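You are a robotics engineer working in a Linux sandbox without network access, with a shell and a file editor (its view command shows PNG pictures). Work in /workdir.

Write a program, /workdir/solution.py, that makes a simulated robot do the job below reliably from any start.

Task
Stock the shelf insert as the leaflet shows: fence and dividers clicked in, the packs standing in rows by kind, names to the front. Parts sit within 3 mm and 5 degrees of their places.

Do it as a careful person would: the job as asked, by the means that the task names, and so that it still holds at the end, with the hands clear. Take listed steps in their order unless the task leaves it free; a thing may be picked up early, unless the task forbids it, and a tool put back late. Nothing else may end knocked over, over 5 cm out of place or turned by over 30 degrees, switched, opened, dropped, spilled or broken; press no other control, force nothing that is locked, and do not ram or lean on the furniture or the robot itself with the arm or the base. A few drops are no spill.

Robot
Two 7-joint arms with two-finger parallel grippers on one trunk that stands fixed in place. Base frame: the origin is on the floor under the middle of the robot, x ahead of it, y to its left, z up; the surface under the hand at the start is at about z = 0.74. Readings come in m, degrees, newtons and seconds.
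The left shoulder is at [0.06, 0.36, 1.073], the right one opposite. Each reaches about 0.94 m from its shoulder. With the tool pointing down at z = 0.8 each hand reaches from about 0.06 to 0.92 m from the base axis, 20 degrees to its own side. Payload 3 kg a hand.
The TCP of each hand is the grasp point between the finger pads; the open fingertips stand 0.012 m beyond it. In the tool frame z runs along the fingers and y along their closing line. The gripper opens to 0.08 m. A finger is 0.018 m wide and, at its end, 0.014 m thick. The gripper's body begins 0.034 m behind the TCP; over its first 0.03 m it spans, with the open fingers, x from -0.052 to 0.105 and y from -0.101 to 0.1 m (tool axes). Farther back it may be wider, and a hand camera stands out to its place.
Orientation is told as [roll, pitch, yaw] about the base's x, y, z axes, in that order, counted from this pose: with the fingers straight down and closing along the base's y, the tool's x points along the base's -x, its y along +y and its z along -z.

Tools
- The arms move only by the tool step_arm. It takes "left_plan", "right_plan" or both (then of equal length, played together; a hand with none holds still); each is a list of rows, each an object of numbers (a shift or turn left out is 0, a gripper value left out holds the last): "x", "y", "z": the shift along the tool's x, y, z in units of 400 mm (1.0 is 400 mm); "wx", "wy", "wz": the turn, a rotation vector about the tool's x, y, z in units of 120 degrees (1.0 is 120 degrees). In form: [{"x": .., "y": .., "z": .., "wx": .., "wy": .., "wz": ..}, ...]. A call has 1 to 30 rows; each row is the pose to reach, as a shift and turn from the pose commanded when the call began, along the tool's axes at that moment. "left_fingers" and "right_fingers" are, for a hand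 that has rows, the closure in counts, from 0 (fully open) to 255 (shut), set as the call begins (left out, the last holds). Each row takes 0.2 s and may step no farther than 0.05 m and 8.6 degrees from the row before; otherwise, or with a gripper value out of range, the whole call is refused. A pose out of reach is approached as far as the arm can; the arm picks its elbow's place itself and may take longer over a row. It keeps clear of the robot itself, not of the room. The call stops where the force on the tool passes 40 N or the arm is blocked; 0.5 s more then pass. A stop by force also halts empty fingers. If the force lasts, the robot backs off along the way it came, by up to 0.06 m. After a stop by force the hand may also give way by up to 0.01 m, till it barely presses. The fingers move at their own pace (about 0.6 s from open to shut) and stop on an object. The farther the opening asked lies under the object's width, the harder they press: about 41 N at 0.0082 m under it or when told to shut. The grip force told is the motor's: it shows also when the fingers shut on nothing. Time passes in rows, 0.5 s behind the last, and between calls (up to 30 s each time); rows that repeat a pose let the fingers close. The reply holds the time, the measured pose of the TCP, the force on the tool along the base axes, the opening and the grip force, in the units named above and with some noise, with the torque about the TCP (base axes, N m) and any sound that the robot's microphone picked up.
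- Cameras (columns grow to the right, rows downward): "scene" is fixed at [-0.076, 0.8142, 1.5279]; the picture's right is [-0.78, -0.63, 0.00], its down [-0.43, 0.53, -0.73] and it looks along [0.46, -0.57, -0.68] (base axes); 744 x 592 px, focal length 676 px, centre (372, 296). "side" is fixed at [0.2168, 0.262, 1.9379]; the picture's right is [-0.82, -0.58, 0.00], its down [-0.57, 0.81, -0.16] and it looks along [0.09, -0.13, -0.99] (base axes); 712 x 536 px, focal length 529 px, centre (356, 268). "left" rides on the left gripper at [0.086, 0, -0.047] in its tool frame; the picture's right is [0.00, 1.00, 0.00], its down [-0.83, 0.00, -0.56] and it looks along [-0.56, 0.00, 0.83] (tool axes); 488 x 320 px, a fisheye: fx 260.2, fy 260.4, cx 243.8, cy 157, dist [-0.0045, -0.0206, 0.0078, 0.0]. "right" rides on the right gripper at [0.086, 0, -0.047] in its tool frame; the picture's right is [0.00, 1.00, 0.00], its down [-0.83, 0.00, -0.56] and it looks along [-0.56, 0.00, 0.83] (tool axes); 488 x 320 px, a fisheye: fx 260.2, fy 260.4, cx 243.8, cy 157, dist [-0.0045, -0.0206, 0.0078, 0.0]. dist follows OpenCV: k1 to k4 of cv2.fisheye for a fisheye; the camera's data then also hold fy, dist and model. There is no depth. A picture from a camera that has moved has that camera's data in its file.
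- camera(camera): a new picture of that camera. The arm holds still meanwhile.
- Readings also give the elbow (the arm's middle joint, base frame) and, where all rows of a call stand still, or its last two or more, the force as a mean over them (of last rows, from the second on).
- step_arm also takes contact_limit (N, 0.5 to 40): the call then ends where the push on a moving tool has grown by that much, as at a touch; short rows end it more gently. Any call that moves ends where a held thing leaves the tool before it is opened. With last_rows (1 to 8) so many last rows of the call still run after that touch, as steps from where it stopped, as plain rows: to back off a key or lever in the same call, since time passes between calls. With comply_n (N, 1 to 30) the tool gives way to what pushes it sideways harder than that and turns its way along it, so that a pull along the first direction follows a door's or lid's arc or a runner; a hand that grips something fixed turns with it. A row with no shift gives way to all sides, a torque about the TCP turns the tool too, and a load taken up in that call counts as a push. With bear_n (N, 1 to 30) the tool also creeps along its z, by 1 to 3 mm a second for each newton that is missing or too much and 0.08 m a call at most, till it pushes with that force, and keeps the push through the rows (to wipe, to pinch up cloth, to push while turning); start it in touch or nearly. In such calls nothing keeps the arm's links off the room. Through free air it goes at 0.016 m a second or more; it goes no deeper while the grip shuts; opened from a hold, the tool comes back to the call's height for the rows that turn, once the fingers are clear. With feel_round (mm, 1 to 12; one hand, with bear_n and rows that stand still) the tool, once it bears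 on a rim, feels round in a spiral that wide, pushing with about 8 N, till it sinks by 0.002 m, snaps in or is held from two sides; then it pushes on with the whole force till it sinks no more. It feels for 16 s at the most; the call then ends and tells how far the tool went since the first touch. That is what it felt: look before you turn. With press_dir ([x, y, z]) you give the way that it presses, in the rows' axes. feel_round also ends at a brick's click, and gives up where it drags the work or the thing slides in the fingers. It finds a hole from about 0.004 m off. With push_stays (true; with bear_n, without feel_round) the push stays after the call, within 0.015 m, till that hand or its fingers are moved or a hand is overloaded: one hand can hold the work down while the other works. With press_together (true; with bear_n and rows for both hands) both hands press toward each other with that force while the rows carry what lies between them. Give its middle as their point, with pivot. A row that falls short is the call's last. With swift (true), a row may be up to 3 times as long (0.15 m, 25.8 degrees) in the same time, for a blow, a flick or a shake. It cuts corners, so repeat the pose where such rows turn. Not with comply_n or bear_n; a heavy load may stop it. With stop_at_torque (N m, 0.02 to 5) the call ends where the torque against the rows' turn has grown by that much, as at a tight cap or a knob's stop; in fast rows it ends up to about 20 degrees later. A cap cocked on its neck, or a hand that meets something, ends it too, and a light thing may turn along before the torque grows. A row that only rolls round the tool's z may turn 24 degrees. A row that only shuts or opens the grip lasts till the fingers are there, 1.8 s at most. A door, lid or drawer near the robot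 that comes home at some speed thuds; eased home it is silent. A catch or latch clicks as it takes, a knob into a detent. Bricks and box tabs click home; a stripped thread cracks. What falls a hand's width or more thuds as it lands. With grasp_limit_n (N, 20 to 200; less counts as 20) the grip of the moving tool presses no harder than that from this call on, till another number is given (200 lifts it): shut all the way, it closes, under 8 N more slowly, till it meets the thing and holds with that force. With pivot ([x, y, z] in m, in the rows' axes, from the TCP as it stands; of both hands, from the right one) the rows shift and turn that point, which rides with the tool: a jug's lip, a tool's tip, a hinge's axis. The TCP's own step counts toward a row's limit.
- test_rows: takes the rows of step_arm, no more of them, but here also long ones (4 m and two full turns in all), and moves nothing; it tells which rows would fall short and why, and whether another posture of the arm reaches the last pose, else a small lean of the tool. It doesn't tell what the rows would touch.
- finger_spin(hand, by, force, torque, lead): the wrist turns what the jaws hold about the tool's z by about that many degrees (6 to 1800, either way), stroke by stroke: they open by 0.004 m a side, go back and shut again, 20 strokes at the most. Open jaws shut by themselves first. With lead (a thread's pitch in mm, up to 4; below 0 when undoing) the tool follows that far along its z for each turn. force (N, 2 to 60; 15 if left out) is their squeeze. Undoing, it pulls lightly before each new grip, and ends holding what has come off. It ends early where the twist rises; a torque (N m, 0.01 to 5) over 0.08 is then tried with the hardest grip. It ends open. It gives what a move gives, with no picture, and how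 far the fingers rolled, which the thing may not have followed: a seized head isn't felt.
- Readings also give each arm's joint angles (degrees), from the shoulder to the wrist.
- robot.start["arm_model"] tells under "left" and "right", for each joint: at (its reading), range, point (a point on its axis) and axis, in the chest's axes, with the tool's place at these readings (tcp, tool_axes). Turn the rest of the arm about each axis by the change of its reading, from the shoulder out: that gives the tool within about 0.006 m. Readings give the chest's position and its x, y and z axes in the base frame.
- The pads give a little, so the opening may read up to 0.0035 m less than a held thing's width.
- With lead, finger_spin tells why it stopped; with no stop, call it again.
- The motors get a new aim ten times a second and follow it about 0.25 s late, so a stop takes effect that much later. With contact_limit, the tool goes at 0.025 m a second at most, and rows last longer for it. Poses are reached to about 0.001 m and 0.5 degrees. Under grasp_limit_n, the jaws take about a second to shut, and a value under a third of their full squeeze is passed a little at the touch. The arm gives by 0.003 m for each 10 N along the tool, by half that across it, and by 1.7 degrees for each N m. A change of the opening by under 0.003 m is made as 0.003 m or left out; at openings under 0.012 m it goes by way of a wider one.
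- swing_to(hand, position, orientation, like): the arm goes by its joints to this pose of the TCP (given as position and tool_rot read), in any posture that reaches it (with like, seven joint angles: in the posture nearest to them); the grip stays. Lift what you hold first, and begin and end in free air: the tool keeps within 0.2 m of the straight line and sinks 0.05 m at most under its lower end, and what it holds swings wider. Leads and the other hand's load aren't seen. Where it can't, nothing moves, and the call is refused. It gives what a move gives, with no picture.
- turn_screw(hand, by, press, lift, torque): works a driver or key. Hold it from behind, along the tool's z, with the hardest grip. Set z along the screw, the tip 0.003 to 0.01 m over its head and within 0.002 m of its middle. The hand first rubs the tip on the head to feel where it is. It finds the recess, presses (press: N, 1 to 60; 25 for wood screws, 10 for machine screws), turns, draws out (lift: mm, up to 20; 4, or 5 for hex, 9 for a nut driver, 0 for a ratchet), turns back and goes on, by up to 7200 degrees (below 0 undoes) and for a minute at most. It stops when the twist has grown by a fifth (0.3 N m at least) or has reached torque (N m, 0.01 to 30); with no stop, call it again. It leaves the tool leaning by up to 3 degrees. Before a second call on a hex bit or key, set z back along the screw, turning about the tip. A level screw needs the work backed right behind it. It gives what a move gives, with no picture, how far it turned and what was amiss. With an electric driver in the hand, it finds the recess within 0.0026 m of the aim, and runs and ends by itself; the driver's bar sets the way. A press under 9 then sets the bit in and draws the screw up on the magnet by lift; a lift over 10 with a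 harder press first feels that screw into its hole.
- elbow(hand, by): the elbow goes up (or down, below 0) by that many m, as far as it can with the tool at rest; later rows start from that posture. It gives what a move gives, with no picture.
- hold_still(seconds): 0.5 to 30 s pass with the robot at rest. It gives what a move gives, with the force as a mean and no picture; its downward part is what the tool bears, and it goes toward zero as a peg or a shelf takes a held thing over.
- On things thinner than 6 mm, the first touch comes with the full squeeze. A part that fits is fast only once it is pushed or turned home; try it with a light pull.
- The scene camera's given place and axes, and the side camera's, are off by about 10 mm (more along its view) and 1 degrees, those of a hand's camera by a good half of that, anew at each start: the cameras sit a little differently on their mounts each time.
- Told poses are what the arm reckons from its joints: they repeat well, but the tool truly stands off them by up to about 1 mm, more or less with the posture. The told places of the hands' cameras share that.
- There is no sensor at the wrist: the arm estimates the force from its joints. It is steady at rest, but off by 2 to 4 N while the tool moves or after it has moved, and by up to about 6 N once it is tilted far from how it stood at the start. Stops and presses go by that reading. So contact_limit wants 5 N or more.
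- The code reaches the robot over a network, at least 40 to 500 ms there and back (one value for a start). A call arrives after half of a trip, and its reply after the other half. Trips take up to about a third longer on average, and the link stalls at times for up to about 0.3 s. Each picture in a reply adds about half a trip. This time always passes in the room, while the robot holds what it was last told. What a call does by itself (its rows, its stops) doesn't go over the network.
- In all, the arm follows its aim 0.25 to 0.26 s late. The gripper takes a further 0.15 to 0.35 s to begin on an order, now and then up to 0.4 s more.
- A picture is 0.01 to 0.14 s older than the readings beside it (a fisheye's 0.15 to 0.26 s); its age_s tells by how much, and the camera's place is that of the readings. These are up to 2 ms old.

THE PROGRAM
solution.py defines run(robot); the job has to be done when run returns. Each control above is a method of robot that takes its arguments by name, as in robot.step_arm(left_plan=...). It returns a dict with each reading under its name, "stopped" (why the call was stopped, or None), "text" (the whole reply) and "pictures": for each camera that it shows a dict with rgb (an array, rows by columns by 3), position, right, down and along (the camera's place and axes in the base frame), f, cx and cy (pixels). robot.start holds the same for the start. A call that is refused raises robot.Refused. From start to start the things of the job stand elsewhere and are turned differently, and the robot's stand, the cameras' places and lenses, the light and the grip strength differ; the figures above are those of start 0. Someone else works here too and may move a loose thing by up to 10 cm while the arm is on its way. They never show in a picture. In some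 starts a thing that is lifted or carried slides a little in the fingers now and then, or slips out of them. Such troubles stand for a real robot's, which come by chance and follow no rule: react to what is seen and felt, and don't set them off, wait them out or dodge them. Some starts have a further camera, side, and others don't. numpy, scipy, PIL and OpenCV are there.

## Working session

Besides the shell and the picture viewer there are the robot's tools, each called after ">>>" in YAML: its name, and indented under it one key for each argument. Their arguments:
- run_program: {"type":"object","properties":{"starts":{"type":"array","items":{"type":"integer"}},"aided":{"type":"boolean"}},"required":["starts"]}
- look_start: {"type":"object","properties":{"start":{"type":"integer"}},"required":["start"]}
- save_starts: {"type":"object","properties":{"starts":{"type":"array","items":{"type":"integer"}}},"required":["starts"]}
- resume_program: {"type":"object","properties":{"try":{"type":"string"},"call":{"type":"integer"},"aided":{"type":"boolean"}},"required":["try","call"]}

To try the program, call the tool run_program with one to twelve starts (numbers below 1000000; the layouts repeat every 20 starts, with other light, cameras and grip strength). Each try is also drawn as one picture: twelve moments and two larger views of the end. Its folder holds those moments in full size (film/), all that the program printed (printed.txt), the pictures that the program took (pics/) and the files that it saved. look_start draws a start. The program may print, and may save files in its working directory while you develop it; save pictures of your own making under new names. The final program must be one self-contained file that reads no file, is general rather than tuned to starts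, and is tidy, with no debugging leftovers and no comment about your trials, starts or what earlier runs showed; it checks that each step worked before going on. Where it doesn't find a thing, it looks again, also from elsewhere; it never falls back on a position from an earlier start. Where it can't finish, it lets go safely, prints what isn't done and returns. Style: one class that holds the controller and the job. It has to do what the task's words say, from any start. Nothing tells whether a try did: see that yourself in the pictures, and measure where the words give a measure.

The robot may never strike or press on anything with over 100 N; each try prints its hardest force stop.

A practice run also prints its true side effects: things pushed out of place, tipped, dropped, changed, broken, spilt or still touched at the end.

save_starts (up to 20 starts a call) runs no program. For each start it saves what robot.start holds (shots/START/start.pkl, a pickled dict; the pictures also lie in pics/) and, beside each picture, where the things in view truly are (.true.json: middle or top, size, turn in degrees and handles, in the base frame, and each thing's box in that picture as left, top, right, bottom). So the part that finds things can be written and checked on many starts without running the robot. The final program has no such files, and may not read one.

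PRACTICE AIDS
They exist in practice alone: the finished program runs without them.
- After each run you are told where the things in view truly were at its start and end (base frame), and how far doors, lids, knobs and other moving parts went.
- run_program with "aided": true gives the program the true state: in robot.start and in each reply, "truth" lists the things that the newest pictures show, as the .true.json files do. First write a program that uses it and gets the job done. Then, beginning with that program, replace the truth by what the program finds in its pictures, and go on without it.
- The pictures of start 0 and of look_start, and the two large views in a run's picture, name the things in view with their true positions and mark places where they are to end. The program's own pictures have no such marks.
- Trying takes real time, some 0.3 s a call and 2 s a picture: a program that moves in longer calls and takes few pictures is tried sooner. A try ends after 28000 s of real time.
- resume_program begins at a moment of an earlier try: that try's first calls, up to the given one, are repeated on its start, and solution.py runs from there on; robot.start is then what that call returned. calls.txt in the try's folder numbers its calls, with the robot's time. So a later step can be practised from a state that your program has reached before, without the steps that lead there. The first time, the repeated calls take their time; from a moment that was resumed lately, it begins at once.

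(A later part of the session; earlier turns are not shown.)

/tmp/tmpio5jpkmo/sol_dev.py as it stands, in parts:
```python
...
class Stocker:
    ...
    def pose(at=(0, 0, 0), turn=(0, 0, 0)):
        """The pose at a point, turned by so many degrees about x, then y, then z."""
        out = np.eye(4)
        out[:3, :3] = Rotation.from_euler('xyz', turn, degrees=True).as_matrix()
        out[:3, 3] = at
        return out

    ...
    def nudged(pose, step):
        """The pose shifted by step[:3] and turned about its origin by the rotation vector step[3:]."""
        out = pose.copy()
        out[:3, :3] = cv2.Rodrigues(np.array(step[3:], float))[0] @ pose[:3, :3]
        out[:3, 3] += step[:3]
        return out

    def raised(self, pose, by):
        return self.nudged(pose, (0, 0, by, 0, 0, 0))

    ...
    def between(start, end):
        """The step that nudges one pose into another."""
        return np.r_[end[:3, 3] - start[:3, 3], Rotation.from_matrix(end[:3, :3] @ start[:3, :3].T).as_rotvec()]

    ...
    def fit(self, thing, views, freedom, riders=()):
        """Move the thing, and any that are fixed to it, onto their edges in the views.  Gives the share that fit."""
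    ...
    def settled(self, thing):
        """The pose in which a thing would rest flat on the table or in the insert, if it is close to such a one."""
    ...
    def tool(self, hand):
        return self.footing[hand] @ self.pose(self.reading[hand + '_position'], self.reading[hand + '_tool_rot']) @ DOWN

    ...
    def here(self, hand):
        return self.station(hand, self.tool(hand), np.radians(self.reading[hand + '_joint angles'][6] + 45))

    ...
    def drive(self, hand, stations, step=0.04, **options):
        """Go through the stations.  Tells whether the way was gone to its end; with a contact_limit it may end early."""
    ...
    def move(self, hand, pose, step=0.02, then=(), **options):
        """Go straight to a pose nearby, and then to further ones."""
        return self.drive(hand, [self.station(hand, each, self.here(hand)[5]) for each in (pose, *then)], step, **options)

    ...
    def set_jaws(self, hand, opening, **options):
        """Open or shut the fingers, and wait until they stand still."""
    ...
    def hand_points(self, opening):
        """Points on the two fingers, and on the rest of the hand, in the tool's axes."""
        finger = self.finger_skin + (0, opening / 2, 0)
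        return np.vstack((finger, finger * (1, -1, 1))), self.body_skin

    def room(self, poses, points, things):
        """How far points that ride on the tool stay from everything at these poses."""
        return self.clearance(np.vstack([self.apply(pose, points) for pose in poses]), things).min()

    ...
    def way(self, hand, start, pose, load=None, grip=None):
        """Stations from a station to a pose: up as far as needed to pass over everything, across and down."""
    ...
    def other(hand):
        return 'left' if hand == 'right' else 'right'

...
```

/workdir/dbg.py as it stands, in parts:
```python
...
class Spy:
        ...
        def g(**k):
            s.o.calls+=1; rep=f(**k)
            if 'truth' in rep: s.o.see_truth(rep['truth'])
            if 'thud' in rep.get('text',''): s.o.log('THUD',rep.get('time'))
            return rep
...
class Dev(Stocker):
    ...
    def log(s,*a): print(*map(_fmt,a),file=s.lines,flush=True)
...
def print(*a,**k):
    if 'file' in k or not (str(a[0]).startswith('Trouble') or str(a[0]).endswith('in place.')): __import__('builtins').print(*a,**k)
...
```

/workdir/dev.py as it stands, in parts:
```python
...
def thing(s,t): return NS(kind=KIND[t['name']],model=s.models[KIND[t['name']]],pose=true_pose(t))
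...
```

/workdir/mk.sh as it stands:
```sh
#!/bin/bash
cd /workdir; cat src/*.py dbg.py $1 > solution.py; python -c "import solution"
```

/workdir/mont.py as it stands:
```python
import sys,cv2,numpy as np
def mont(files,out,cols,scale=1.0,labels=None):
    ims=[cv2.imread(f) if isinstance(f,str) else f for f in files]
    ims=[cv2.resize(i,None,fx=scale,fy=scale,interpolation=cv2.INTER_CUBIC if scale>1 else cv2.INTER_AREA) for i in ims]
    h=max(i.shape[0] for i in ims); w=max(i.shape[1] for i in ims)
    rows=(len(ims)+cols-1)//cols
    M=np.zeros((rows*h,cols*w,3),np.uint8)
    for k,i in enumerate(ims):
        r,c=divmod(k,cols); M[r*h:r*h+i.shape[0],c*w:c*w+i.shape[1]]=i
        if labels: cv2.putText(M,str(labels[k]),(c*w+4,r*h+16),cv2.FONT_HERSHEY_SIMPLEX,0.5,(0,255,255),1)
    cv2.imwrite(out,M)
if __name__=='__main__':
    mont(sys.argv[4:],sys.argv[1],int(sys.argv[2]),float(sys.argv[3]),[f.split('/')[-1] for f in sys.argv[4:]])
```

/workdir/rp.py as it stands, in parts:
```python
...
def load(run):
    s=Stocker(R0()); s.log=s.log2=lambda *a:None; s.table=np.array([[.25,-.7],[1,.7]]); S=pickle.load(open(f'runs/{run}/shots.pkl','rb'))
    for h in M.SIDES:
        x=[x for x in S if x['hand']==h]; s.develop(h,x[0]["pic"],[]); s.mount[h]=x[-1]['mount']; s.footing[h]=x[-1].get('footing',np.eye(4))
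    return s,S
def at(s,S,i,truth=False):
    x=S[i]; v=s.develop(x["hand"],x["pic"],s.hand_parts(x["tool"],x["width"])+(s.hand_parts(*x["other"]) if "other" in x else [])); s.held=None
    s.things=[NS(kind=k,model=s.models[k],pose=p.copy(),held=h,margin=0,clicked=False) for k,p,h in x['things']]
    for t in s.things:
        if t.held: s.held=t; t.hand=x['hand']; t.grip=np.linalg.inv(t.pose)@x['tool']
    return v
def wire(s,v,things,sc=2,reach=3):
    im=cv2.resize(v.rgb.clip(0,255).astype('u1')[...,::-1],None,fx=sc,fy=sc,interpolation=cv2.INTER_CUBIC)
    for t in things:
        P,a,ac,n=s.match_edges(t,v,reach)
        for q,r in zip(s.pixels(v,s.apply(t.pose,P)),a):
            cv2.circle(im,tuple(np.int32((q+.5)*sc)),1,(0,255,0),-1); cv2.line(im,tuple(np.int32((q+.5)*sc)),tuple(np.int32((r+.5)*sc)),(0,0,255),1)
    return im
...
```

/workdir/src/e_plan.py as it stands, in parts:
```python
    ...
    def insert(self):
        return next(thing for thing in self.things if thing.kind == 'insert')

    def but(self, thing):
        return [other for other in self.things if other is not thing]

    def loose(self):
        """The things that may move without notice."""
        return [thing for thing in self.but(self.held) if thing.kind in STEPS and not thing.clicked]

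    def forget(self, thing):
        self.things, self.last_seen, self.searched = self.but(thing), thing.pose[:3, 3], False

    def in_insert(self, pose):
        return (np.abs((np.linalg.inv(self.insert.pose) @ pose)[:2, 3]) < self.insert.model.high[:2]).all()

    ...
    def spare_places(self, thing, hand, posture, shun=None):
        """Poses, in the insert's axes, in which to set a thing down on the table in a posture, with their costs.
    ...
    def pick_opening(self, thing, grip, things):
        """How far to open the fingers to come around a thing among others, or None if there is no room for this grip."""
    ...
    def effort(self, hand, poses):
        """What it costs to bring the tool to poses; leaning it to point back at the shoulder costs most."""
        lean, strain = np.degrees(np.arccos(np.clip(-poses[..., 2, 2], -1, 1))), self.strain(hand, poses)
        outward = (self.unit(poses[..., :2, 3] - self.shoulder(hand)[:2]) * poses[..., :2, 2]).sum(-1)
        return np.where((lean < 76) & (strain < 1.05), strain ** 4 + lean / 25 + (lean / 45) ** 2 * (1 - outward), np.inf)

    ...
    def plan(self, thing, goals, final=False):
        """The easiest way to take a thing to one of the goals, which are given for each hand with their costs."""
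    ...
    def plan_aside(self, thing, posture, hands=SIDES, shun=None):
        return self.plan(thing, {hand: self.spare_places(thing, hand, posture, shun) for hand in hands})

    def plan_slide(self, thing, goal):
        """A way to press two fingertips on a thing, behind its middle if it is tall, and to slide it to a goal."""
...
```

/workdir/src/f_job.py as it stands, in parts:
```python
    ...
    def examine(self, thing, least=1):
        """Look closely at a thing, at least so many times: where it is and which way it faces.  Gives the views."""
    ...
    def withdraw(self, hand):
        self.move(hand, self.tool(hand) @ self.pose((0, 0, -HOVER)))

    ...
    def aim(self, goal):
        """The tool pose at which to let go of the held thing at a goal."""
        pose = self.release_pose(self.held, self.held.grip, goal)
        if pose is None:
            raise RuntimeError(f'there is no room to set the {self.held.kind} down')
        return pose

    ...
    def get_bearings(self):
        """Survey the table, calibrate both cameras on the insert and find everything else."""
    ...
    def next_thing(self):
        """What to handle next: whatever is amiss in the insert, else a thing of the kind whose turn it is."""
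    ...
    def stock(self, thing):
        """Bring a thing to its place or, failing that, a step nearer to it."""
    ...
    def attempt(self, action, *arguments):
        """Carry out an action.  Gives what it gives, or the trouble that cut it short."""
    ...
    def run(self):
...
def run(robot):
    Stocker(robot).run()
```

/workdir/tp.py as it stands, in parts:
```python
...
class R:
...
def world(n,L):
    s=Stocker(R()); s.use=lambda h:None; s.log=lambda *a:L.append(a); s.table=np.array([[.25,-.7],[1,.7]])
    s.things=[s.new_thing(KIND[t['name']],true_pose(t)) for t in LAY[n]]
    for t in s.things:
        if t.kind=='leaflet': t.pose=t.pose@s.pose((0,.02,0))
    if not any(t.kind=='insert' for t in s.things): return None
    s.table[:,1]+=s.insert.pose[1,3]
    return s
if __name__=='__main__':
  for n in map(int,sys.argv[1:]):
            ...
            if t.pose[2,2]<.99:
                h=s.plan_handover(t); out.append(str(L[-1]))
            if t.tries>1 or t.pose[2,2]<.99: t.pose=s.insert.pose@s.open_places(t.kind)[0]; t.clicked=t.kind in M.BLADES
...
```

```bash
cd /workdir && cat > t10.py <<'EOF'
from tp import *
np.set_printoptions(precision=3,suppress=True)
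L=[]; s=world(0,L); t=[t for t in s.things if t.kind=='divider' and t.pose[2,2]<.9][0]
t.pose=s.settled(t); thing=t; self=s
others=s.but(t)
grips = [grip for grip in self.grips(thing.kind, False) if (thing.pose @ grip.taken)[2, 2] < -0.9 and self.pick_opening(thing, grip, [])]
print(len(grips),[(g.pose[0,3].round(2),(t.pose@g.taken)[:3,2].round(2).tolist()) for g in grips[:30]])
for dy in .012,.025:
  for dx in 0,-.04,.04:
    p=s.nudged(t.pose,(dx,dy,0,0,0,0))
    print(dx,dy,bool(s.plan_slide(t,p)),[(round(1000*s.room([p@g.taken],s.hand_points(g.width+.024)[0],others)),round(1000*s.room([p@g.taken],s.body_skin,others))) for g in grips[:30]])
EOF
python t10.py
```

```text
10 [(np.float64(0.0), [0.01, -0.13, -0.99]), (np.float64(-0.08), [0.01, -0.13, -0.99]), (np.float64(0.06), [0.01, -0.13, -0.99]), (np.float64(0.08), [0.01, -0.13, -0.99]), (np.float64(-0.06), [0.01, -0.13, -0.99]), (np.float64(0.0), [0.01, -0.13, -0.99]), (np.float64(-0.08), [0.01, -0.13, -0.99]), (np.float64(0.06), [0.01, -0.13, -0.99]), (np.float64(0.08), [0.01, -0.13, -0.99]), (np.float64(-0.06), [0.01, -0.13, -0.99])]
0 0.012 False [(0, -15), (4, -10), (-2, -15), (-2, -15), (4, -15), (0, -15), (4, -12), (-2, -15), (-2, -15), (4, -12)]
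-0.04 0.012 False [(0, -17), (4, -16), (-2, -17), (-2, -16), (4, -17), (0, -16), (4, -4), (-2, -16), (-2, -17), (4, -17)]
0.04 0.012 False [(0, -17), (0, -13), (-2, -17), (-2, -17), (0, -10), (0, -3), (0, -13), (-2, -17), (-2, -17), (0, -13)]
0 0.025 False [(7, -17), (7, -9), (4, -17), (4, -17), (7, -17), (7, -17), (7, -11), (4, -17), (4, -17), (7, -11)]
-0.04 0.025 False [(7, -17), (7, -15), (4, -17), (4, -17), (7, -17), (7, -17), (7, -5), (4, -17), (4, -17), (7, -14)]
0.04 0.025 False [(7, -15), (7, -11), (4, -15), (4, -15), (7, -10), (7, -4), (7, -11), (4, -15), (4, -15), (7, -11)]
```

```bash
cd /workdir && cat > tq.py <<'EOF'
from tp import *
np.set_printoptions(precision=2,suppress=True)
def mock(s,L,out):
    s.examine=lambda t,*a:[]; s.park=lambda h:None; s.n=0; s.reading=dict(R.start,time=0); s.inspected=True
    def pick(t,p,v): s.cur=t; s.pl=p
    def put(g,final=False):
        t=s.cur
        if not final: out.append(f'aside {t.kind} {t.pose[:2,3]}>{(s.insert.pose@g)[:2,3]} up={g[2,2]:.0f}')
        t.pose=s.insert.pose@g; t.clicked=final and t.kind in M.BLADES
    def slide(t,p): out.append(f'drag {t.kind} {s.between(p.start,p.end)[[0,1,5]]*100}'); t.pose=p.end@np.linalg.inv(p.start)@t.pose; t.slides+=1
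    def ho(t,p,v):
        out.append('handover '+t.kind+' '+str(L[-1][1:6])); h=s.other(p.hand)
        t.pose=s.insert.pose@s.spare_places(t,h,np.eye(4))[0][0]
    s.pick,s.put,s.slide,s.hand_over=pick,put,slide,ho
def play(s,L,n=30):
    out=[]; mock(s,L,out); t0=time.time()
    for k in range(n):
        try:
            if not (t:=s.next_thing()): break
            s.stock(t); s.setbacks=0
        except RuntimeError as e:
            out.append(str(e)); s.setbacks+=1
            if s.setbacks>2: break
    return out+[round(time.time()-t0)]
if __name__=='__main__':
  for n in map(int,sys.argv[1:]):
    L=[]; s=world(n,L)
    print(n,*play(s,L),sep='\n  ')
EOF
python tq.py 0
```

```text
0
  aside day [0.38 0.35]>[ 0.61 -0.57] up=1
  handover divider ('left', np.float64(5.53), 0, 0.006, 0.0053)
  15
```

```bash
cd /workdir && cat > xd.py <<'EOF'
def topple(s,t,roll):
    views=s.examine(t); plan=s.plan_aside(t,np.eye(4)); s.pick(t,plan,views); hand=plan.hand
    pose=s.aim(plan.goal); s.drive(hand,s.way(hand,s.here(hand),s.raised(pose,.12),t,t.grip.pose),.03)
    tilted=max((pose@s.pose(turn=(r,0,0)) for r in(roll,-roll)),key=lambda p:-s.effort(hand,p)); tilted[2,3]=.74+.085
    s.move(hand,s.raised(tilted,.08)); s.move(hand,tilted); s.held=None; s.set_jaws(hand,.08); s.forget(t); s.withdraw(hand); s.move(hand,s.raised(s.tool(hand),.08))
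def experiment(s):
    n=int(__import__('os').getcwd().split('start')[1])
    if n<2000: return s.run()
    s.get_bearings(); order=['day','divider','night','liner','fence']; order=order[n%5:]+order[:n%5]
    for kind in order[:4]:
        s.log('#### topple',kind)
        t=max([t for t in s.loose() if t.kind==kind and t.pose[2,2]>.99],key=lambda t:min(np.linalg.norm((o.pose-t.pose)[:2,3]) for o in s.but(t))-abs(t.pose[0,3]-.5))
        out=s.attempt(topple,s,t,55); s.setbacks=0
        s.next_thing=lambda:next((t for t in s.loose() if t.pose[2,2]<.99),None)
        for k in range(9):
            if not isinstance(out,Exception) and s.searched and not s.next_thing(): break
            out=s.attempt(s.recover if isinstance(out,Exception) else s.advance)
        else:
            s.log('#### FAILED',kind); print('failed',kind); s.attempt(s.let_go)
            for t in s.loose():
                if t.pose[2,2]<.99: t.clicked=True
EOF
./mk.sh xd.py
```

```text
(no output)
```

>>> run_program:
  starts: [80,84,2000,2001,2002,2003]
  aided: true

```text
start 80: the program ran to its end; ended at 1673 s after 928 calls; force stops 0; side effects: none; picture: runs/018_start80/film.png
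truly, at the start (base frame, m): small day pack middle [0.38, 0.346, 0.779], turned 0.0 degrees; slim liner carton middle [0.635, 0.277, 0.774], turned -178.0 degrees; small night pack middle [0.39, 0.433, 0.779], turned -158.0 degrees; small day pack middle [0.528, 0.418, 0.779], turned -176.0 degrees; slim liner carton middle [0.388, 0.622, 0.774], turned 56.0 degrees; small day pack middle [0.552, 0.487, 0.779], turned -1.0 degrees; small night pack middle [0.314, -0.242, 0.779], turned -3.0 degrees; small day pack middle [0.481, -0.252, 0.779], turned -170.0 degrees; slim liner carton middle [0.342, -0.319, 0.774], turned -176.0 degrees; small day pack middle [0.497, -0.326, 0.779], turned -1.0 degrees; small night pack middle [0.357, -0.407, 0.779], turned 164.0 degrees; slim liner carton middle [0.515, -0.42, 0.774], turned -146.0 degrees; front fence middle [0.591, 0.064, 0.758], turned -90.0 degrees; lane divider middle [0.445, 0.267, 0.745], turned 94.0 degrees; lane divider middle [0.446, -0.178, 0.766], turned -86.0 degrees; shelf insert leaflet middle [0.769, -0.038, 0.873], turned -103.0 degrees
truly, at the end (base frame, m): small day pack middle [0.445, 0.169, 0.793], turned -89.0 degrees; slim liner carton middle [0.477, -0.059, 0.788], turned -89.0 degrees; small night pack middle [0.514, 0.057, 0.793], turned -89.0 degrees; small day pack middle [0.364, 0.167, 0.793], turned -89.0 degrees; slim liner carton middle [0.528, -0.057, 0.788], turned -89.0 degrees; small day pack middle [0.406, 0.167, 0.793], turned -88.0 degrees; small night pack middle [0.381, 0.055, 0.793], turned -89.0 degrees; small day pack middle [0.528, 0.169, 0.793], turned -89.0 degrees; slim liner carton middle [0.374, -0.06, 0.788], turned -89.0 degrees; small day pack middle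 [0.487, 0.169, 0.793], turned -89.0 degrees; small night pack middle [0.448, 0.055, 0.793], turned -88.0 degrees; slim liner carton middle [0.425, -0.06, 0.788], turned -89.0 degrees; front fence middle [0.34, 0.053, 0.766], turned -89.0 degrees; lane divider middle [0.45, 0.112, 0.774], turned -89.0 degrees; lane divider middle [0.451, -0.002, 0.774], turned -89.0 degrees

start 84: the program ran to its end; ended at 1339 s after 741 calls; force stops 0; side effects: none; picture: runs/018_start84/film.png
truly, at the start (base frame, m): small day pack middle [0.444, 0.226, 0.779], turned -6.0 degrees; slim liner carton middle [0.834, 0.152, 0.774], turned -163.0 degrees; small night pack middle [0.446, 0.319, 0.779], turned -176.0 degrees; small day pack middle [0.589, 0.229, 0.779], turned 167.0 degrees; slim liner carton middle [0.611, 0.503, 0.774], turned -46.0 degrees; small day pack middle [0.658, 0.344, 0.779], turned 23.0 degrees; small night pack middle [0.439, -0.332, 0.779], turned 5.0 degrees; small day pack middle [0.582, -0.337, 0.779], turned 25.0 degrees; slim liner carton middle [0.424, -0.42, 0.774], turned 165.0 degrees; small day pack middle [0.619, -0.459, 0.779], turned 1.0 degrees; small night pack middle [0.461, -0.539, 0.779], turned 51.0 degrees; slim liner carton middle [0.615, -0.565, 0.774], turned 143.0 degrees; front fence middle [0.709, -0.006, 0.758], turned -89.0 degrees; lane divider middle [0.571, 0.167, 0.766], turned -96.0 degrees; lane divider middle [0.518, -0.263, 0.766], turned -89.0 degrees; shelf insert leaflet middle [0.869, -0.162, 0.873], turned -79.0 degrees
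truly, at the end (base frame, m): small day pack middle [0.466, 0.061, 0.793], turned -90.0 degrees; slim liner carton middle [0.625, -0.165, 0.788], turned -90.0 degrees; small night pack middle [0.546, -0.051, 0.793], turned -90.0 degrees; small day pack middle [0.509, 0.062, 0.793], turned -89.0 degrees; slim liner carton middle [0.572, -0.166, 0.788], turned -90.0 degrees; small day pack middle [0.633, 0.062, 0.793], turned -89.0 degrees; small night pack middle [0.48, -0.051, 0.793], turned -90.0 degrees; small day pack middle [0.548, 0.063, 0.793], turned -89.0 degrees; slim liner carton middle [0.47, -0.164, 0.788], turned -90.0 degrees; small day pack middle [0.59, 0.062, 0.793], turned -89.0 degrees; small night pack middle [0.615, -0.052, 0.793], turned -90.0 degrees; slim liner carton middle [0.522, -0.167, 0.788], turned -90.0 degrees; front fence middle [0.443, -0.05, 0.766], turned -90.0 degrees; lane divider middle [0.553, 0.007, 0.774], turned -90.0 degrees; lane divider middle [0.553, -0.107, 0.774], turned -90.0 degrees

start 2000: the program ran to its end; ended at 943 s after 493 calls; force stops 0; side effects: small night is still touched; picture: runs/018_start2000/film.png
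truly, at the start (base frame, m): small day pack middle [0.38, 0.346, 0.779], turned 0.0 degrees; slim liner carton middle [0.635, 0.277, 0.774], turned -178.0 degrees; small night pack middle [0.39, 0.433, 0.779], turned -158.0 degrees; small day pack middle [0.528, 0.418, 0.779], turned -176.0 degrees; slim liner carton middle [0.388, 0.622, 0.774], turned 56.0 degrees; small day pack middle [0.552, 0.487, 0.779], turned -1.0 degrees; small night pack middle [0.314, -0.242, 0.779], turned -3.0 degrees; small day pack middle [0.481, -0.252, 0.779], turned -170.0 degrees; slim liner carton middle [0.342, -0.319, 0.774], turned -176.0 degrees; small day pack middle [0.497, -0.326, 0.779], turned -1.0 degrees; small night pack middle [0.358, -0.407, 0.779], turned 164.0 degrees; slim liner carton middle [0.515, -0.42, 0.774], turned -146.0 degrees; front fence middle [0.591, 0.064, 0.758], turned -90.0 degrees; lane divider middle [0.445, 0.267, 0.745], turned 94.0 degrees; lane divider middle [0.446, -0.178, 0.766], turned -86.0 degrees; shelf insert middle [0.434, 0.05, 0.761], turned -90.0 degrees
truly, at the end (base frame, m): small day pack middle [0.587, 0.657, 0.779], turned -60.0 degrees; slim liner carton middle [0.635, 0.277, 0.774], turned -178.0 degrees; small night pack middle [0.508, -0.187, 0.779], turned -57.0 degrees; small day pack middle [0.528, 0.418, 0.779], turned -176.0 degrees; slim liner carton middle [0.388, 0.622, 0.774], turned 56.0 degrees; small day pack middle [0.552, 0.487, 0.779], turned -1.0 degrees; small night pack middle [0.207, -0.21, 0.759], turned -11.0 degrees; small day pack middle [0.326, 0.318, 0.779], turned -150.0 degrees; slim liner carton middle [0.342, -0.319, 0.774], turned -176.0 degrees; small day pack middle [0.628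, -0.599, 0.779], turned 0.0 degrees; small night pack middle [0.358, -0.407, 0.779], turned 164.0 degrees; slim liner carton middle [0.521, -0.499, 0.774], turned 178.0 degrees; front fence middle [0.591, 0.064, 0.758], turned -90.0 degrees; lane divider middle [0.807, -0.504, 0.766], turned -120.0 degrees; lane divider middle [0.65, -0.312, 0.745], turned -154.0 degrees
failed divider

start 2001: the program ran to its end; ended at 712 s after 368 calls; force stops 0; side effects: divider on the floor; picture: runs/018_start2001/film.png
truly, at the start (base frame, m): small day pack middle [0.506, 0.269, 0.779], turned -16.0 degrees; slim liner carton middle [0.793, 0.225, 0.774], turned 110.0 degrees; small night pack middle [0.483, 0.361, 0.779], turned 175.0 degrees; small day pack middle [0.693, 0.357, 0.779], turned -179.0 degrees; slim liner carton middle [0.413, 0.519, 0.774], turned -38.0 degrees; small day pack middle [0.541, 0.49, 0.779], turned -27.0 degrees; small night pack middle [0.493, -0.286, 0.779], turned 5.0 degrees; small day pack middle [0.611, -0.293, 0.779], turned -174.0 degrees; slim liner carton middle [0.461, -0.365, 0.774], turned -179.0 degrees; small day pack middle [0.582, -0.383, 0.779], turned -167.0 degrees; small night pack middle [0.506, -0.476, 0.779], turned -145.0 degrees; slim liner carton middle [0.735, -0.267, 0.774], turned -44.0 degrees; front fence middle [0.707, -0.002, 0.758], turned -82.0 degrees; lane divider middle [0.487, 0.205, 0.766], turned -92.0 degrees; lane divider middle [0.533, -0.212, 0.766], turned -96.0 degrees; shelf insert middle [0.534, 0.0, 0.761], turned -90.0 degrees
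truly, at the end (base frame, m): small day pack middle [0.506, 0.269, 0.779], turned -16.0 degrees; slim liner carton middle [0.793, 0.225, 0.774], turned 110.0 degrees; small night pack middle [0.483, 0.361, 0.779], turned 175.0 degrees; small day pack middle [0.693, 0.357, 0.779], turned -179.0 degrees; slim liner carton middle [0.413, 0.519, 0.774], turned -38.0 degrees; small day pack middle [0.541, 0.49, 0.779], turned -27.0 degrees; small night pack middle [0.493, -0.286, 0.779], turned 5.0 degrees; small day pack middle [0.611, -0.293, 0.779], turned -174.0 degrees; slim liner carton middle [0.461, -0.365, 0.774], turned -179.0 degrees; small day pack middle [0.582, -0.383, 0.779], turned -167.0 degrees; small night pack middle [0.559, -0.629, 0.779], turned -150.0 degrees; slim liner carton middle [0.735, -0.267, 0.774], turned -44.0 degrees; front fence middle [0.728, -0.517, 0.758], turned -180.0 degrees; lane divider middle [0.654, 0.887, 0.005], turned 68.0 degrees; lane divider middle [0.533, -0.212, 0.766], turned -96.0 degrees; shelf insert middle [0.534, 0.0, 0.761], turned -90.0 degrees

start 2002: the program ran to its end; ended at 575 s after 330 calls; force stops 0; side effects: fence on the floor; picture: runs/018_start2002/film.png
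truly, at the start (base frame, m): small day pack middle [0.324, 0.226, 0.779], turned 2.0 degrees; slim liner carton middle [0.62, 0.296, 0.774], turned -6.0 degrees; small night pack middle [0.34, 0.365, 0.779], turned -174.0 degrees; small day pack middle [0.577, 0.376, 0.779], turned -174.0 degrees; slim liner carton middle [0.313, 0.456, 0.774], turned -15.0 degrees; small day pack middle [0.488, 0.47, 0.779], turned -25.0 degrees; small night pack middle [0.312, -0.301, 0.779], turned 0.0 degrees; small day pack middle [0.459, -0.289, 0.779], turned 5.0 degrees; slim liner carton middle [0.336, -0.565, 0.774], turned 9.0 degrees; small day pack middle [0.542, -0.367, 0.779], turned 22.0 degrees; small night pack middle [0.391, -0.401, 0.779], turned -81.0 degrees; slim liner carton middle [0.491, -0.473, 0.774], turned 80.0 degrees; front fence middle [0.6, -0.019, 0.758], turned -89.0 degrees; lane divider middle [0.49, 0.229, 0.766], turned -95.0 degrees; lane divider middle [0.449, -0.209, 0.766], turned -92.0 degrees; shelf insert leaflet middle [0.771, -0.039, 0.873], turned -95.0 degrees
truly, at the end (base frame, m): small day pack middle [0.324, 0.226, 0.779], turned 2.0 degrees; slim liner carton middle [0.62, 0.296, 0.774], turned -6.0 degrees; small night pack middle [0.34, 0.365, 0.779], turned -174.0 degrees; small day pack middle [0.577, 0.376, 0.779], turned -174.0 degrees; slim liner carton middle [0.313, 0.456, 0.774], turned -15.0 degrees; small day pack middle [0.638, -0.167, 0.779], turned -102.0 degrees; small night pack middle [0.312, -0.301, 0.779], turned 0.0 degrees; small day pack middle [0.459, -0.289, 0.779], turned 5.0 degrees; slim liner carton middle [0.336, -0.565, 0.774], turned 9.0 degrees; small day pack middle [0.542, -0.367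, 0.779], turned 22.0 degrees; small night pack middle [0.718, -0.545, 0.779], turned -149.0 degrees; slim liner carton middle [0.439, -0.463, 0.774], turned 80.0 degrees; front fence middle [0.599, 1.169, 0.005], turned 1.0 degrees; lane divider middle [0.49, 0.229, 0.766], turned -95.0 degrees; lane divider middle [0.449, -0.209, 0.766], turned -92.0 degrees; shelf insert leaflet middle [0.771, -0.039, 0.873], turned -95.0 degrees
failed day

start 2003: the program ran to its end; ended at 568 s after 300 calls; force stops 0; side effects: none; picture: runs/018_start2003/film.png
truly, at the start (base frame, m): small day pack middle [0.409, 0.335, 0.779], turned -172.0 degrees; slim liner carton middle [0.685, 0.381, 0.774], turned -98.0 degrees; small night pack middle [0.369, 0.457, 0.779], turned -162.0 degrees; small day pack middle [0.527, 0.41, 0.779], turned -83.0 degrees; slim liner carton middle [0.355, 0.585, 0.774], turned -129.0 degrees; small day pack middle [0.609, 0.517, 0.779], turned -20.0 degrees; small night pack middle [0.385, -0.239, 0.779], turned 4.0 degrees; small day pack middle [0.5, -0.236, 0.779], turned 176.0 degrees; slim liner carton middle [0.334, -0.332, 0.774], turned 169.0 degrees; small day pack middle [0.49, -0.326, 0.779], turned -16.0 degrees; small night pack middle [0.381, -0.441, 0.779], turned -165.0 degrees; slim liner carton middle [0.696, -0.24, 0.774], turned 91.0 degrees; front fence middle [0.606, 0.004, 0.758], turned -87.0 degrees; lane divider middle [0.473, 0.27, 0.766], turned -90.0 degrees; lane divider middle [0.423, -0.169, 0.766], turned -97.0 degrees; shelf insert leaflet middle [0.777, 0.071, 0.873], turned -79.0 degrees
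truly, at the end (base frame, m): small day pack middle [0.365, 0.323, 0.779], turned -166.0 degrees; slim liner carton middle [0.685, 0.381, 0.774], turned -98.0 degrees; small night pack middle [0.369, 0.457, 0.779], turned -162.0 degrees; small day pack middle [0.571, 0.439, 0.779], turned -51.0 degrees; slim liner carton middle [0.355, 0.585, 0.774], turned -129.0 degrees; small day pack middle [0.609, 0.517, 0.779], turned -20.0 degrees; small night pack middle [0.385, -0.239, 0.779], turned 4.0 degrees; small day pack middle [0.5, -0.236, 0.779], turned 176.0 degrees; slim liner carton middle [0.334, -0.332, 0.774], turned 169.0 degrees; small day pack middle [0.49, -0.326, 0.779], turned -16.0 degrees; small night pack middle [0.381, -0.441, 0.779], turned -165.0 degrees; slim liner carton middle [0.589, -0.55, 0.774], turned 31.0 degrees; front fence middle [0.738, 0.654, 0.758], turned 180.0 degrees; lane divider middle [0.473, 0.27, 0.766], turned -90.0 degrees; lane divider middle [0.423, -0.169, 0.766], turned -97.0 degrees; shelf insert middle [0.434, 0.05, 0.761], turned -90.0 degrees
```

```bash
cd /workdir; cat > lg.sh <<'EOF'
#!/bin/bash
# lg.sh run [regex] : compact log
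grep -E "${2:-^(==|PUT|slide|SLID|TROUBLE|no |GONE|UNSEEN|THUD|short|width|end|final|touch|####|handover|anchor)}" runs/$1/log.txt | sed -E 's/^(PUT [a-z]+|SLID|final [a-z]+) \([^)]*\)/\1/' | cut -c1-${3:-130}
EOF
chmod +x lg.sh; ./lg.sh 018_start80 '^(== (div|fen)|PUT|SLID|TROUBLE|no |GONE|UNSEEN|THUD|short|width|end|final|touch|####|handover|anchor)'
```

```text
== fence [0.591 0.064 0.758] 97.9 pic 30
TROUBLE the fence slipped out of the fingers 155.4 pic 33
anchor 1 0.86 [0.31 0.23 -0.04] 
== fence [0.592 0.064 0.758] 167.5 pic 36
anchor 1 1 [-0.81 0.89 -0.1] err[-0.9 0.8 0 -0]
touch 0 0 0.0168 (0.2 2 0.5) err[0.6 -1.5 -0.2 0.2]tilt3
touch 0.0015 0 0.0108 (-0.2 -2.4 4.3) err[0.7 -2 -0.2 -0.1]tilt4
touch -0.0015 0 0.01 (0.5 0.5 2.3) err[0.6 -1.9 0 -0.1]tilt4
touch 0 0.0015 0.0106 (1.6 1.4 2.5) err[1.3 -1.8 -0.4 0]tilt4
touch 0 -0.0015 0.011 (1.9 0.8 1.6) err[0.9 -2.4 0 0]tilt4
touch 0.003 0 0.011 (3.1 0 2.9) err[0.7 -1.7 0 0]tilt4
touch -0.003 0 0.0012 (0.2 0 1.7) err[0.7 -1.8 0.2 -0.2]
anchor 10 0.69 [-0.34 -0.68 -0.05] err[9.4 0.3 0 -0.2]
PUT fence [0 0] err[0.5 0.1 0 -0] TRUE[-0.5 0 0 -90 0]
== divider [0.446 -0.179 0.766] 242.5 pic 41
anchor 1 1 [-0.74 0.11 -0.03] err[-1.7 0.9 0 -0.1]
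touch 0 0 0.0014 (0.3 0.2 3.5) err[1 -0.3 0.4 -0.1]
anchor 10 0.62 [-0.26 1.16 -0.02] err[9.9 -10.4 0 0]
PUT divider [0 0] err[0.9 -0 0 -0.1] TRUE[-1 -0 0 -90 0]
== divider [0.445 0.265 0.745] 275.5 pic 46
no plan True 0
no plan False 0
no plan True 0
no plan False 0
no handover 0
no plan False 2040
PUT day [0.0002 0.5379] err[0.2 -0.5 0.5 -0.5] TRUE[0.6 0.1 -0.5 -59 0]
== divider [0.444 0.267 0.745] 328.9 pic 51
no plan True 0
no plan False 0
no plan True 0
no plan False 0
handover left 6.14 0 0.006 0.0053 [(0 1 0) (0.08 -0.015 -0.023)] [(0.866 0 -0.5) (-0.042 0 0.024)] [-0.35 -0.32 -0.88] [0.63 0.61 
PUT divider [0.0035 0.0382] err[3.3 -1.2 0 0] TRUE[-6.9 -1.1 -0 -60 0]
== divider [0.683 -0.526 0.766] 400.2 pic 56
anchor 1 0.79 [0.59 0.22 -0.09] err[-1.1 1.2 0 -0.2]
touch 0 0 0.01 (1.4 0.8 1.4) err[0.9 -1 10 -0.3]
touch 0.0015 0 0.0138 (3.2 2.2 0.3) err[-2.9 1.8 9.8 -0.6]tilt3
touch -0.0015 0 0.0156 (0.5 -0.1 0.1) err[-2.9 2.7 10.6 -0.5]tilt1
touch 0 0.0015 0.0119 (-1.8 3.8 0.5) err[-1.6 1.8 9.9 -1]tilt2
touch 0 -0.0015 0.0166 (1.2 1.2 2.2) err[-2.4 3.3 10.6 0.2]
touch 0.003 0 0.0368 (-1.2 -1.5 1.1) err[-2 3.1 10.8 -0.4]tilt1
touch -0.003 0 0.0164 (1.4 1.2 3.1) err[-2.4 2.7 10.4 0.1]
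TROUBLE the divider does not click in 465.3 pic 60
THUD 477.7
TROUBLE the divider slipped out of the fingers 477.7 pic 60
== divider [0.726 -0.405 0.766] 488.4 pic 63
anchor 1 0.83 [-0.79 3.6 1.37] err[1.1 0.8 0 0.2]
touch 0 0 0.001 (1.2 -1.3 2.6) err[-0.2 -0.3 0 0.1]tilt1
anchor 10 0.65 [-0.04 0.18 0.01] err[13.4 -11 0 0.2]
PUT divider [0 0] err[-0.2 -0.6 0 0.2] TRUE[-0 0.7 0 -89 0]
PUT day [0.0003 0.5134] err[-1.5 -0.3 0.5 -0.3] TRUE[0.9 0.2 -0.5 -89 0]
PUT day [0.0019 3.067] err[-0.6 -0.2 0.5 2.3] TRUE[-1.2 1.5 -0.5 -88 0]
SLID err[-0.6 0.7 0.5 -0.3] [0.0038 0.5281] TRUE[4.8 -1.5 -0.5 -88 0]
SLID err[0 0.6 0.5 -0.6] [0.0017 0.165] TRUE[-0.2 1.5 -0.5 -88 0]
THUD 669.4
TROUBLE the day slipped out of the fingers 669.4 pic 82
PUT day [0.0012 0.6713] err[-1.1 -0.1 0.5 -0.5] TRUE[-0.3 0.8 -0.5 -89 0]
PUT day [0.0015 1.803] err[-1.6 -1.3 0.5 -1.6] TRUE[0.6 0 -0.5 -89 0]
no plan True 0
no plan False 2592
no plan True 0
no plan False 2592
handover left 8.98 36 0.079 0.018 [(0.259 0.966 0) (-0.027 -0.011 -0)] [(-0.866 -0 -0.5) (0.033 0 0.019)] [0.83 -0.46 -0.33] [-0.4
short 0 [0.0005 0.0003 -0.0084] (0.8 0.5 -2.3) (0.12 0.31 -0.1)
short 0.0008 [-0.0009 0.0021 -0.0054] (0.9 -0.1 -2.1) (-0.05 0.21 -0.1)
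short -0.0008 [-0.0008 0.0002 -0.0048] (0.7 0.1 -1.4) (0.17 0.14 -0.15)
short 0.0016 [-0.0006 0.0022 -0.0039] (1 -0.2 6.1) (0.19 0.2 -0.17)
short -0.0016 [-0.0003 -0.0008 -0.0038] (-0.6 -0.7 6.2) (0.3 0.16 -0.25)
PUT day [0.0063 9.662] err[2.7 -11.3 0.5 -17.7] TRUE[5 8.8 -0.5 -142 0]
PUT day [0.0018 1.421] err[-1.8 -0.5 0.5 -1.2] TRUE[0.5 -0.7 -0.5 -89 0]
PUT night [0.0018 0.1637] err[-1.6 -0.4 0.5 0.1] TRUE[0.9 1.9 -0.5 -89 0]
TROUBLE the night slipped out of the fingers 988.9 pic 104
no plan True 90
PUT night [0.0014 0.5185] err[-1.9 -0.6 0.5 -0.5] TRUE[1.8 0.3 -0.5 -149 0]
PUT night [0.0125 0.3848] err[-0.8 -9.3 0.5 -1.2] TRUE[10.7 1.7 -0.5 -88 0]
SLID err[0.3 -0.7 0.5 0.3] [0.0008 1.107] TRUE[0.7 0.7 -0.5 -88 0]
no plan True 0
no plan False 2376
no plan True 0
no plan False 2376
handover left 6.08 0 0.079 0.018 [(0.259 -0.966 0) (-0.03 0.022 -0)] [(-0.866 -0 -0.5) (0.032 0 0.018)] [-0.1 -0.49 -0.86] [0.45 0
short 0 [0.0158 0.0866 -0.027] (2.2 -0.7 -0.3) (0.16 -0.23 -0.09)
width 0.073
TROUBLE the fingers did not take the night 1164 pic 119
THUD 1177
TROUBLE the night slipped out of the fingers 1177 pic 119
no plan True 0
no plan False 3144
no plan True 0
no plan False 3144
handover left 7.5 0 0.079 0.012 [(-0.259 -0.966 -0) (0.031 0.027 0)] [(0.866 0 -0.5) (-0.032 0 0.005)] [0.03 -0.68 -0.74] [0.44 0.
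PUT night [0.0021 2.856] err[0.7 0.5 0.5 -0.1] TRUE[3 1.8 -0.5 33 0]
PUT night [0.0027 0.6086] err[0.1 0.2 0.5 -0.2] TRUE[2.5 -0.4 -0.5 -88 0]
PUT liner [0.0033 0.7074] err[-1.5 -3.1 -2.7 0.1] TRUE[1.5 1.1 0 -89 0]
PUT liner [0.002 0.8437] err[-2.3 -1.6 0 -0.6] TRUE[1.3 0.2 0 -89 0]
PUT liner [0.0028 0.4909] err[-0.4 -0.8 0 -0.3] TRUE[-1.9 1.3 0 -89 0]
SLID err[-0.9 0.8 0 0.1] [0.0004 0.1057] TRUE[2.1 0.3 0 -89 0]
PUT liner [0.0009 0.0983] err[-0.9 -1.6 0 0.1] TRUE[1.9 1.4 0 -89 0]
anchor 10 0.62 [-1.27 -0.74 -0.23] err[10.8 -10.8 0 -0.4]
final liner [0.2 -0.7] err[-1.8 -0.6 0 0.6] True
final liner [-0.4 0.3] err[-1.3 -1.3 0 0.2] True
final liner [0.5 -0.5] err[-0.7 -1.3 0 0.3] True
final liner [-0.5 -0.4] err[-0.9 -1.7 0 -0.1] True
final night [-0.1 -0.7] err[-1.7 -1.1 0.5 -0.2] True
final night [-0.6 -0.1] err[-1.4 -1.5 0.5 -0.1] True
final day [0 -0.8] err[-1.5 -1.1 0.5 -0.7] True
final day [-0.2 -0.6] err[-1.3 -0.7 0.5 -0.6] True
final day [0.3 1] err[-1.3 -0.3 0.5 -1] True
final day [-0.9 -0.6] err[-1.9 -0.8 0.5 -0.2] False
final day [0.3 0.6] err[-1.4 0.1 0.5 -0.1] True
final night [0.1 -0.1] err[-1 -0.5 0.5 -0] False
SLID err[0.2 0.4 0.5 -0.6] [0.0015 0.1391] TRUE[1.8 -0.5 -0.5 -88 0]
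SLID err[-0.3 0 0.5 0.4] [0.0019 0.1769] TRUE[-0.5 1.6 -0.5 -89 0]
end 1673 168 203.5
```

```bash
cd /workdir && ./lg.sh 018_start84 '^(PUT|SLID|TROUBLE|no |GONE|UNSEEN|THUD|short|width|end|final|touch|####|handover|anchor)'
```

```text
anchor 1 1 [-0.12 -0.14 0.06] err[-1.1 0.8 0 0]
touch 0 0 0.0015 (0 0 1.3) err[0.6 -0.1 0.4 -0.1]
anchor 3 0.75 [-0.68 -0.24 0.24] err[-1.8 0.5 0 0.3]
PUT fence [0 0] err[-0.5 -0.4 0 0.3] TRUE[0.5 0 0 -90 0]
anchor 1 0.99 [0.15 -0.17 -0.28] err[-1.6 0.4 0 -0]
touch 0 0 0.0007 (-0.2 1.6 2.4) err[0.1 -0.1 -0.3 -0]
anchor 10 0.52 [-0.02 0.12 0.03] err[10.4 -11.6 0 -0]
PUT divider [0 0] err[0 -0 0 -0] TRUE[0 -0 0 -90 0]
anchor 1 0.77 [-0.75 -0.76 -0.1] err[-2.4 -0.4 0 -0.1]
touch 0 0 0.0042 (-0.7 -0.3 0.9) err[-0.2 0.1 3.2 0]
anchor 10 0.64 [0.31 -0.2 0.34] err[8.6 -12.4 0 -0.1]
PUT divider [0 0] err[0.9 -0 0 -0.1] TRUE[-1 0 0 -90 0]
PUT day [0.0012 0.1207] err[2.6 2 0.5 -1.2] TRUE[-2.1 -3 -0.5 -89 0]
PUT day [0.0033 0.4488] err[2.3 1.9 0.5 -1.7] TRUE[-5.2 -1 -0.5 -88 0]
SLID err[-1.8 1.5 0.5 -0.5] [0.0012 1.624] TRUE[-0.2 -2 -0.5 -88 0]
THUD 369
TROUBLE the day slipped out of the fingers 369 pic 56
PUT day [0.0031 0.82] err[2.6 1.9 0.5 -3.9] TRUE[-5.3 -1 -0.5 -87 0]
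SLID err[-1.5 1.4 0.5 -0.1] [0.0022 0.9984] TRUE[-1.3 -4 -0.5 -89 0]
PUT day [0.0035 0.7299] err[1.5 2.5 0.5 -1.4] TRUE[-4.4 -1 -0.5 -88 0]
SLID err[-0.9 2 0.5 -1.3] [0.001 0.1581] TRUE[-1.4 -2 -0.5 -89 0]
no plan True 0
no plan False 1896
no plan True 0
no plan False 1896
handover left 8.83 0 0.079 0.012 [(-0.5 0.866 0) (0.034 -0.017 -0)] [(0.5 0 -0.866) (-0.038 0 0.025)] [0.09 -0.64 -0.77] [0.41 0.8
PUT day [0.0012 2.963] err[2.6 1.1 0.5 -2] TRUE[-2.6 -2.4 -0.5 -1 0]
TROUBLE the day slipped out of the fingers 636.5 pic 80
PUT day [0.0023 0.619] err[1.7 2 0.5 -0.5] TRUE[-3.5 -1 -0.5 -89 0]
SLID err[-2.3 1.3 0.5 -0.3] [0.0013 0.8475] TRUE[0.5 -2 -0.5 -89 0]
PUT night [0.0013 0.07] err[1.8 1 0.5 -0.2] TRUE[-3.1 -1 -0.5 -90 0]
PUT night [0.0046 0.2383] err[1.9 2 0.5 0.1] TRUE[2.7 -2 -0.5 -90 0]
SLID err[-0.7 0.6 0.5 -0.3] [0.0016 0.2095] TRUE[-4.3 -1 -0.5 -90 0]
no plan True 90
PUT night [0.0012 0.4515] err[2.1 2.1 0.5 -0.5] TRUE[-3.6 -1.3 -0.5 30 0]
PUT night [0.0067 0.614] err[2.2 1.1 0.5 0.5] TRUE[4.5 -1 -0.5 -90 0]
SLID err[-2 0.5 0.5 0.8] [0.0014 0.9496] TRUE[-2.5 -2 -0.5 -90 0]
PUT liner [0.0011 0.5304] err[1.7 1.1 0 0.4] TRUE[-2.5 0 0 -90 0]
PUT liner [0.0041 0.0449] err[1.7 2 0 -0.2] TRUE[-4.7 1 0 -90 0]
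SLID err[-1.4 1.4 0 -0.1] [0.0013 0.0218] TRUE[-2.7 -3 0 -90 0]
no plan True 48
THUD 1034
TROUBLE the liner slipped out of the fingers 1034 pic 117
PUT liner [0.0008 0.8217] err[2.9 1.7 0 -0.9] TRUE[-3.9 -2 0 -90 0]
no plan True 0
no plan False 960
no plan True 0
no plan False 960
handover left 4.83 0 0.068 0.026 [(0.259 0.966 0) (-0.026 -0.009 -0)] [(-0.866 -0 -0.5) (0.042 0 0.024)] [0.8 -0.54 -0.27] [-0.23 
PUT liner [0.0085 0.0015] err[4.3 2.3 0 0] TRUE[-12.6 -6.2 0 -150 0]
PUT liner [0.0035 0.2195] err[1.4 2.2 0 -0.3] TRUE[-5.1 -2 0 -90 0]
SLID err[-2 1.6 0 -0.3] [0.0013 0.1665] TRUE[-2.1 -1 0 -90 0]
anchor 10 0.66 [1.41 1.25 0.07] err[9.7 -10.1 0 -0]
final liner [-0.6 0] err[2.3 1.7 0 -0.4] True
final liner [-0.3 0.2] err[2.4 1.3 0 0.5] True
final liner [0.4 -0.3] err[2.5 1.4 0 -0.4] True
final night [0.3 0.3] err[2.1 1.3 0.5 -0.8] True
final night [0.2 0.1] err[1.6 1 0.5 0.4] True
final night [-0.4 -0.1] err[2.2 0.9 0.5 -0.1] False
final day [0.6 -0.4] err[2.2 1.5 0.5 -0.7] True
final day [-0.3 -0.4] err[2 1.9 0.5 -1.4] False
final day [0.2 -0.6] err[2.8 1.4 0.5 -0.8] True
final day [-0.2 -0.2] err[2.3 2.2 0.5 -1.4] True
final day [0.5 0.1] err[1.6 1.7 0.5 -1.1] True
final liner [0.7 -0.6] err[2.1 1.4 0 -0.3] True
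SLID err[-2.1 0.9 0.5 -1.2] [0.0013 0.0696] TRUE[-2.3 -1 -0.5 -89 0]
end 1339 147 146.6
```

```bash
cd /workdir && python - <<'EOF'
from rp import *
s,S=load('018_start84'); ims=[]
for i in 39,139,142,143:
    v=at(s,S,i); ins=s.insert; R=[t for t in s.things if t.kind in M.BLADES and s.in_insert(t.pose) and not t.held]
    print(i,s.fit(ins,[v],M.LEVEL,R),(ins.pose[:2,3]-(.534,-.05))*1000)
    ims.append(wire(s,v,[ins]+R,2,2))
mont(ims,'v/m.png',2)
EOF
```

```text
39 0.52 [-1.66535419  0.4921247 ]
139 0.3974358974358974 [0.05192674 0.60889083]
142 0.6170212765957447 [-2.17232338  0.87086745]
143 0.41450777202072536 [-1.06757813  0.23016487]
```

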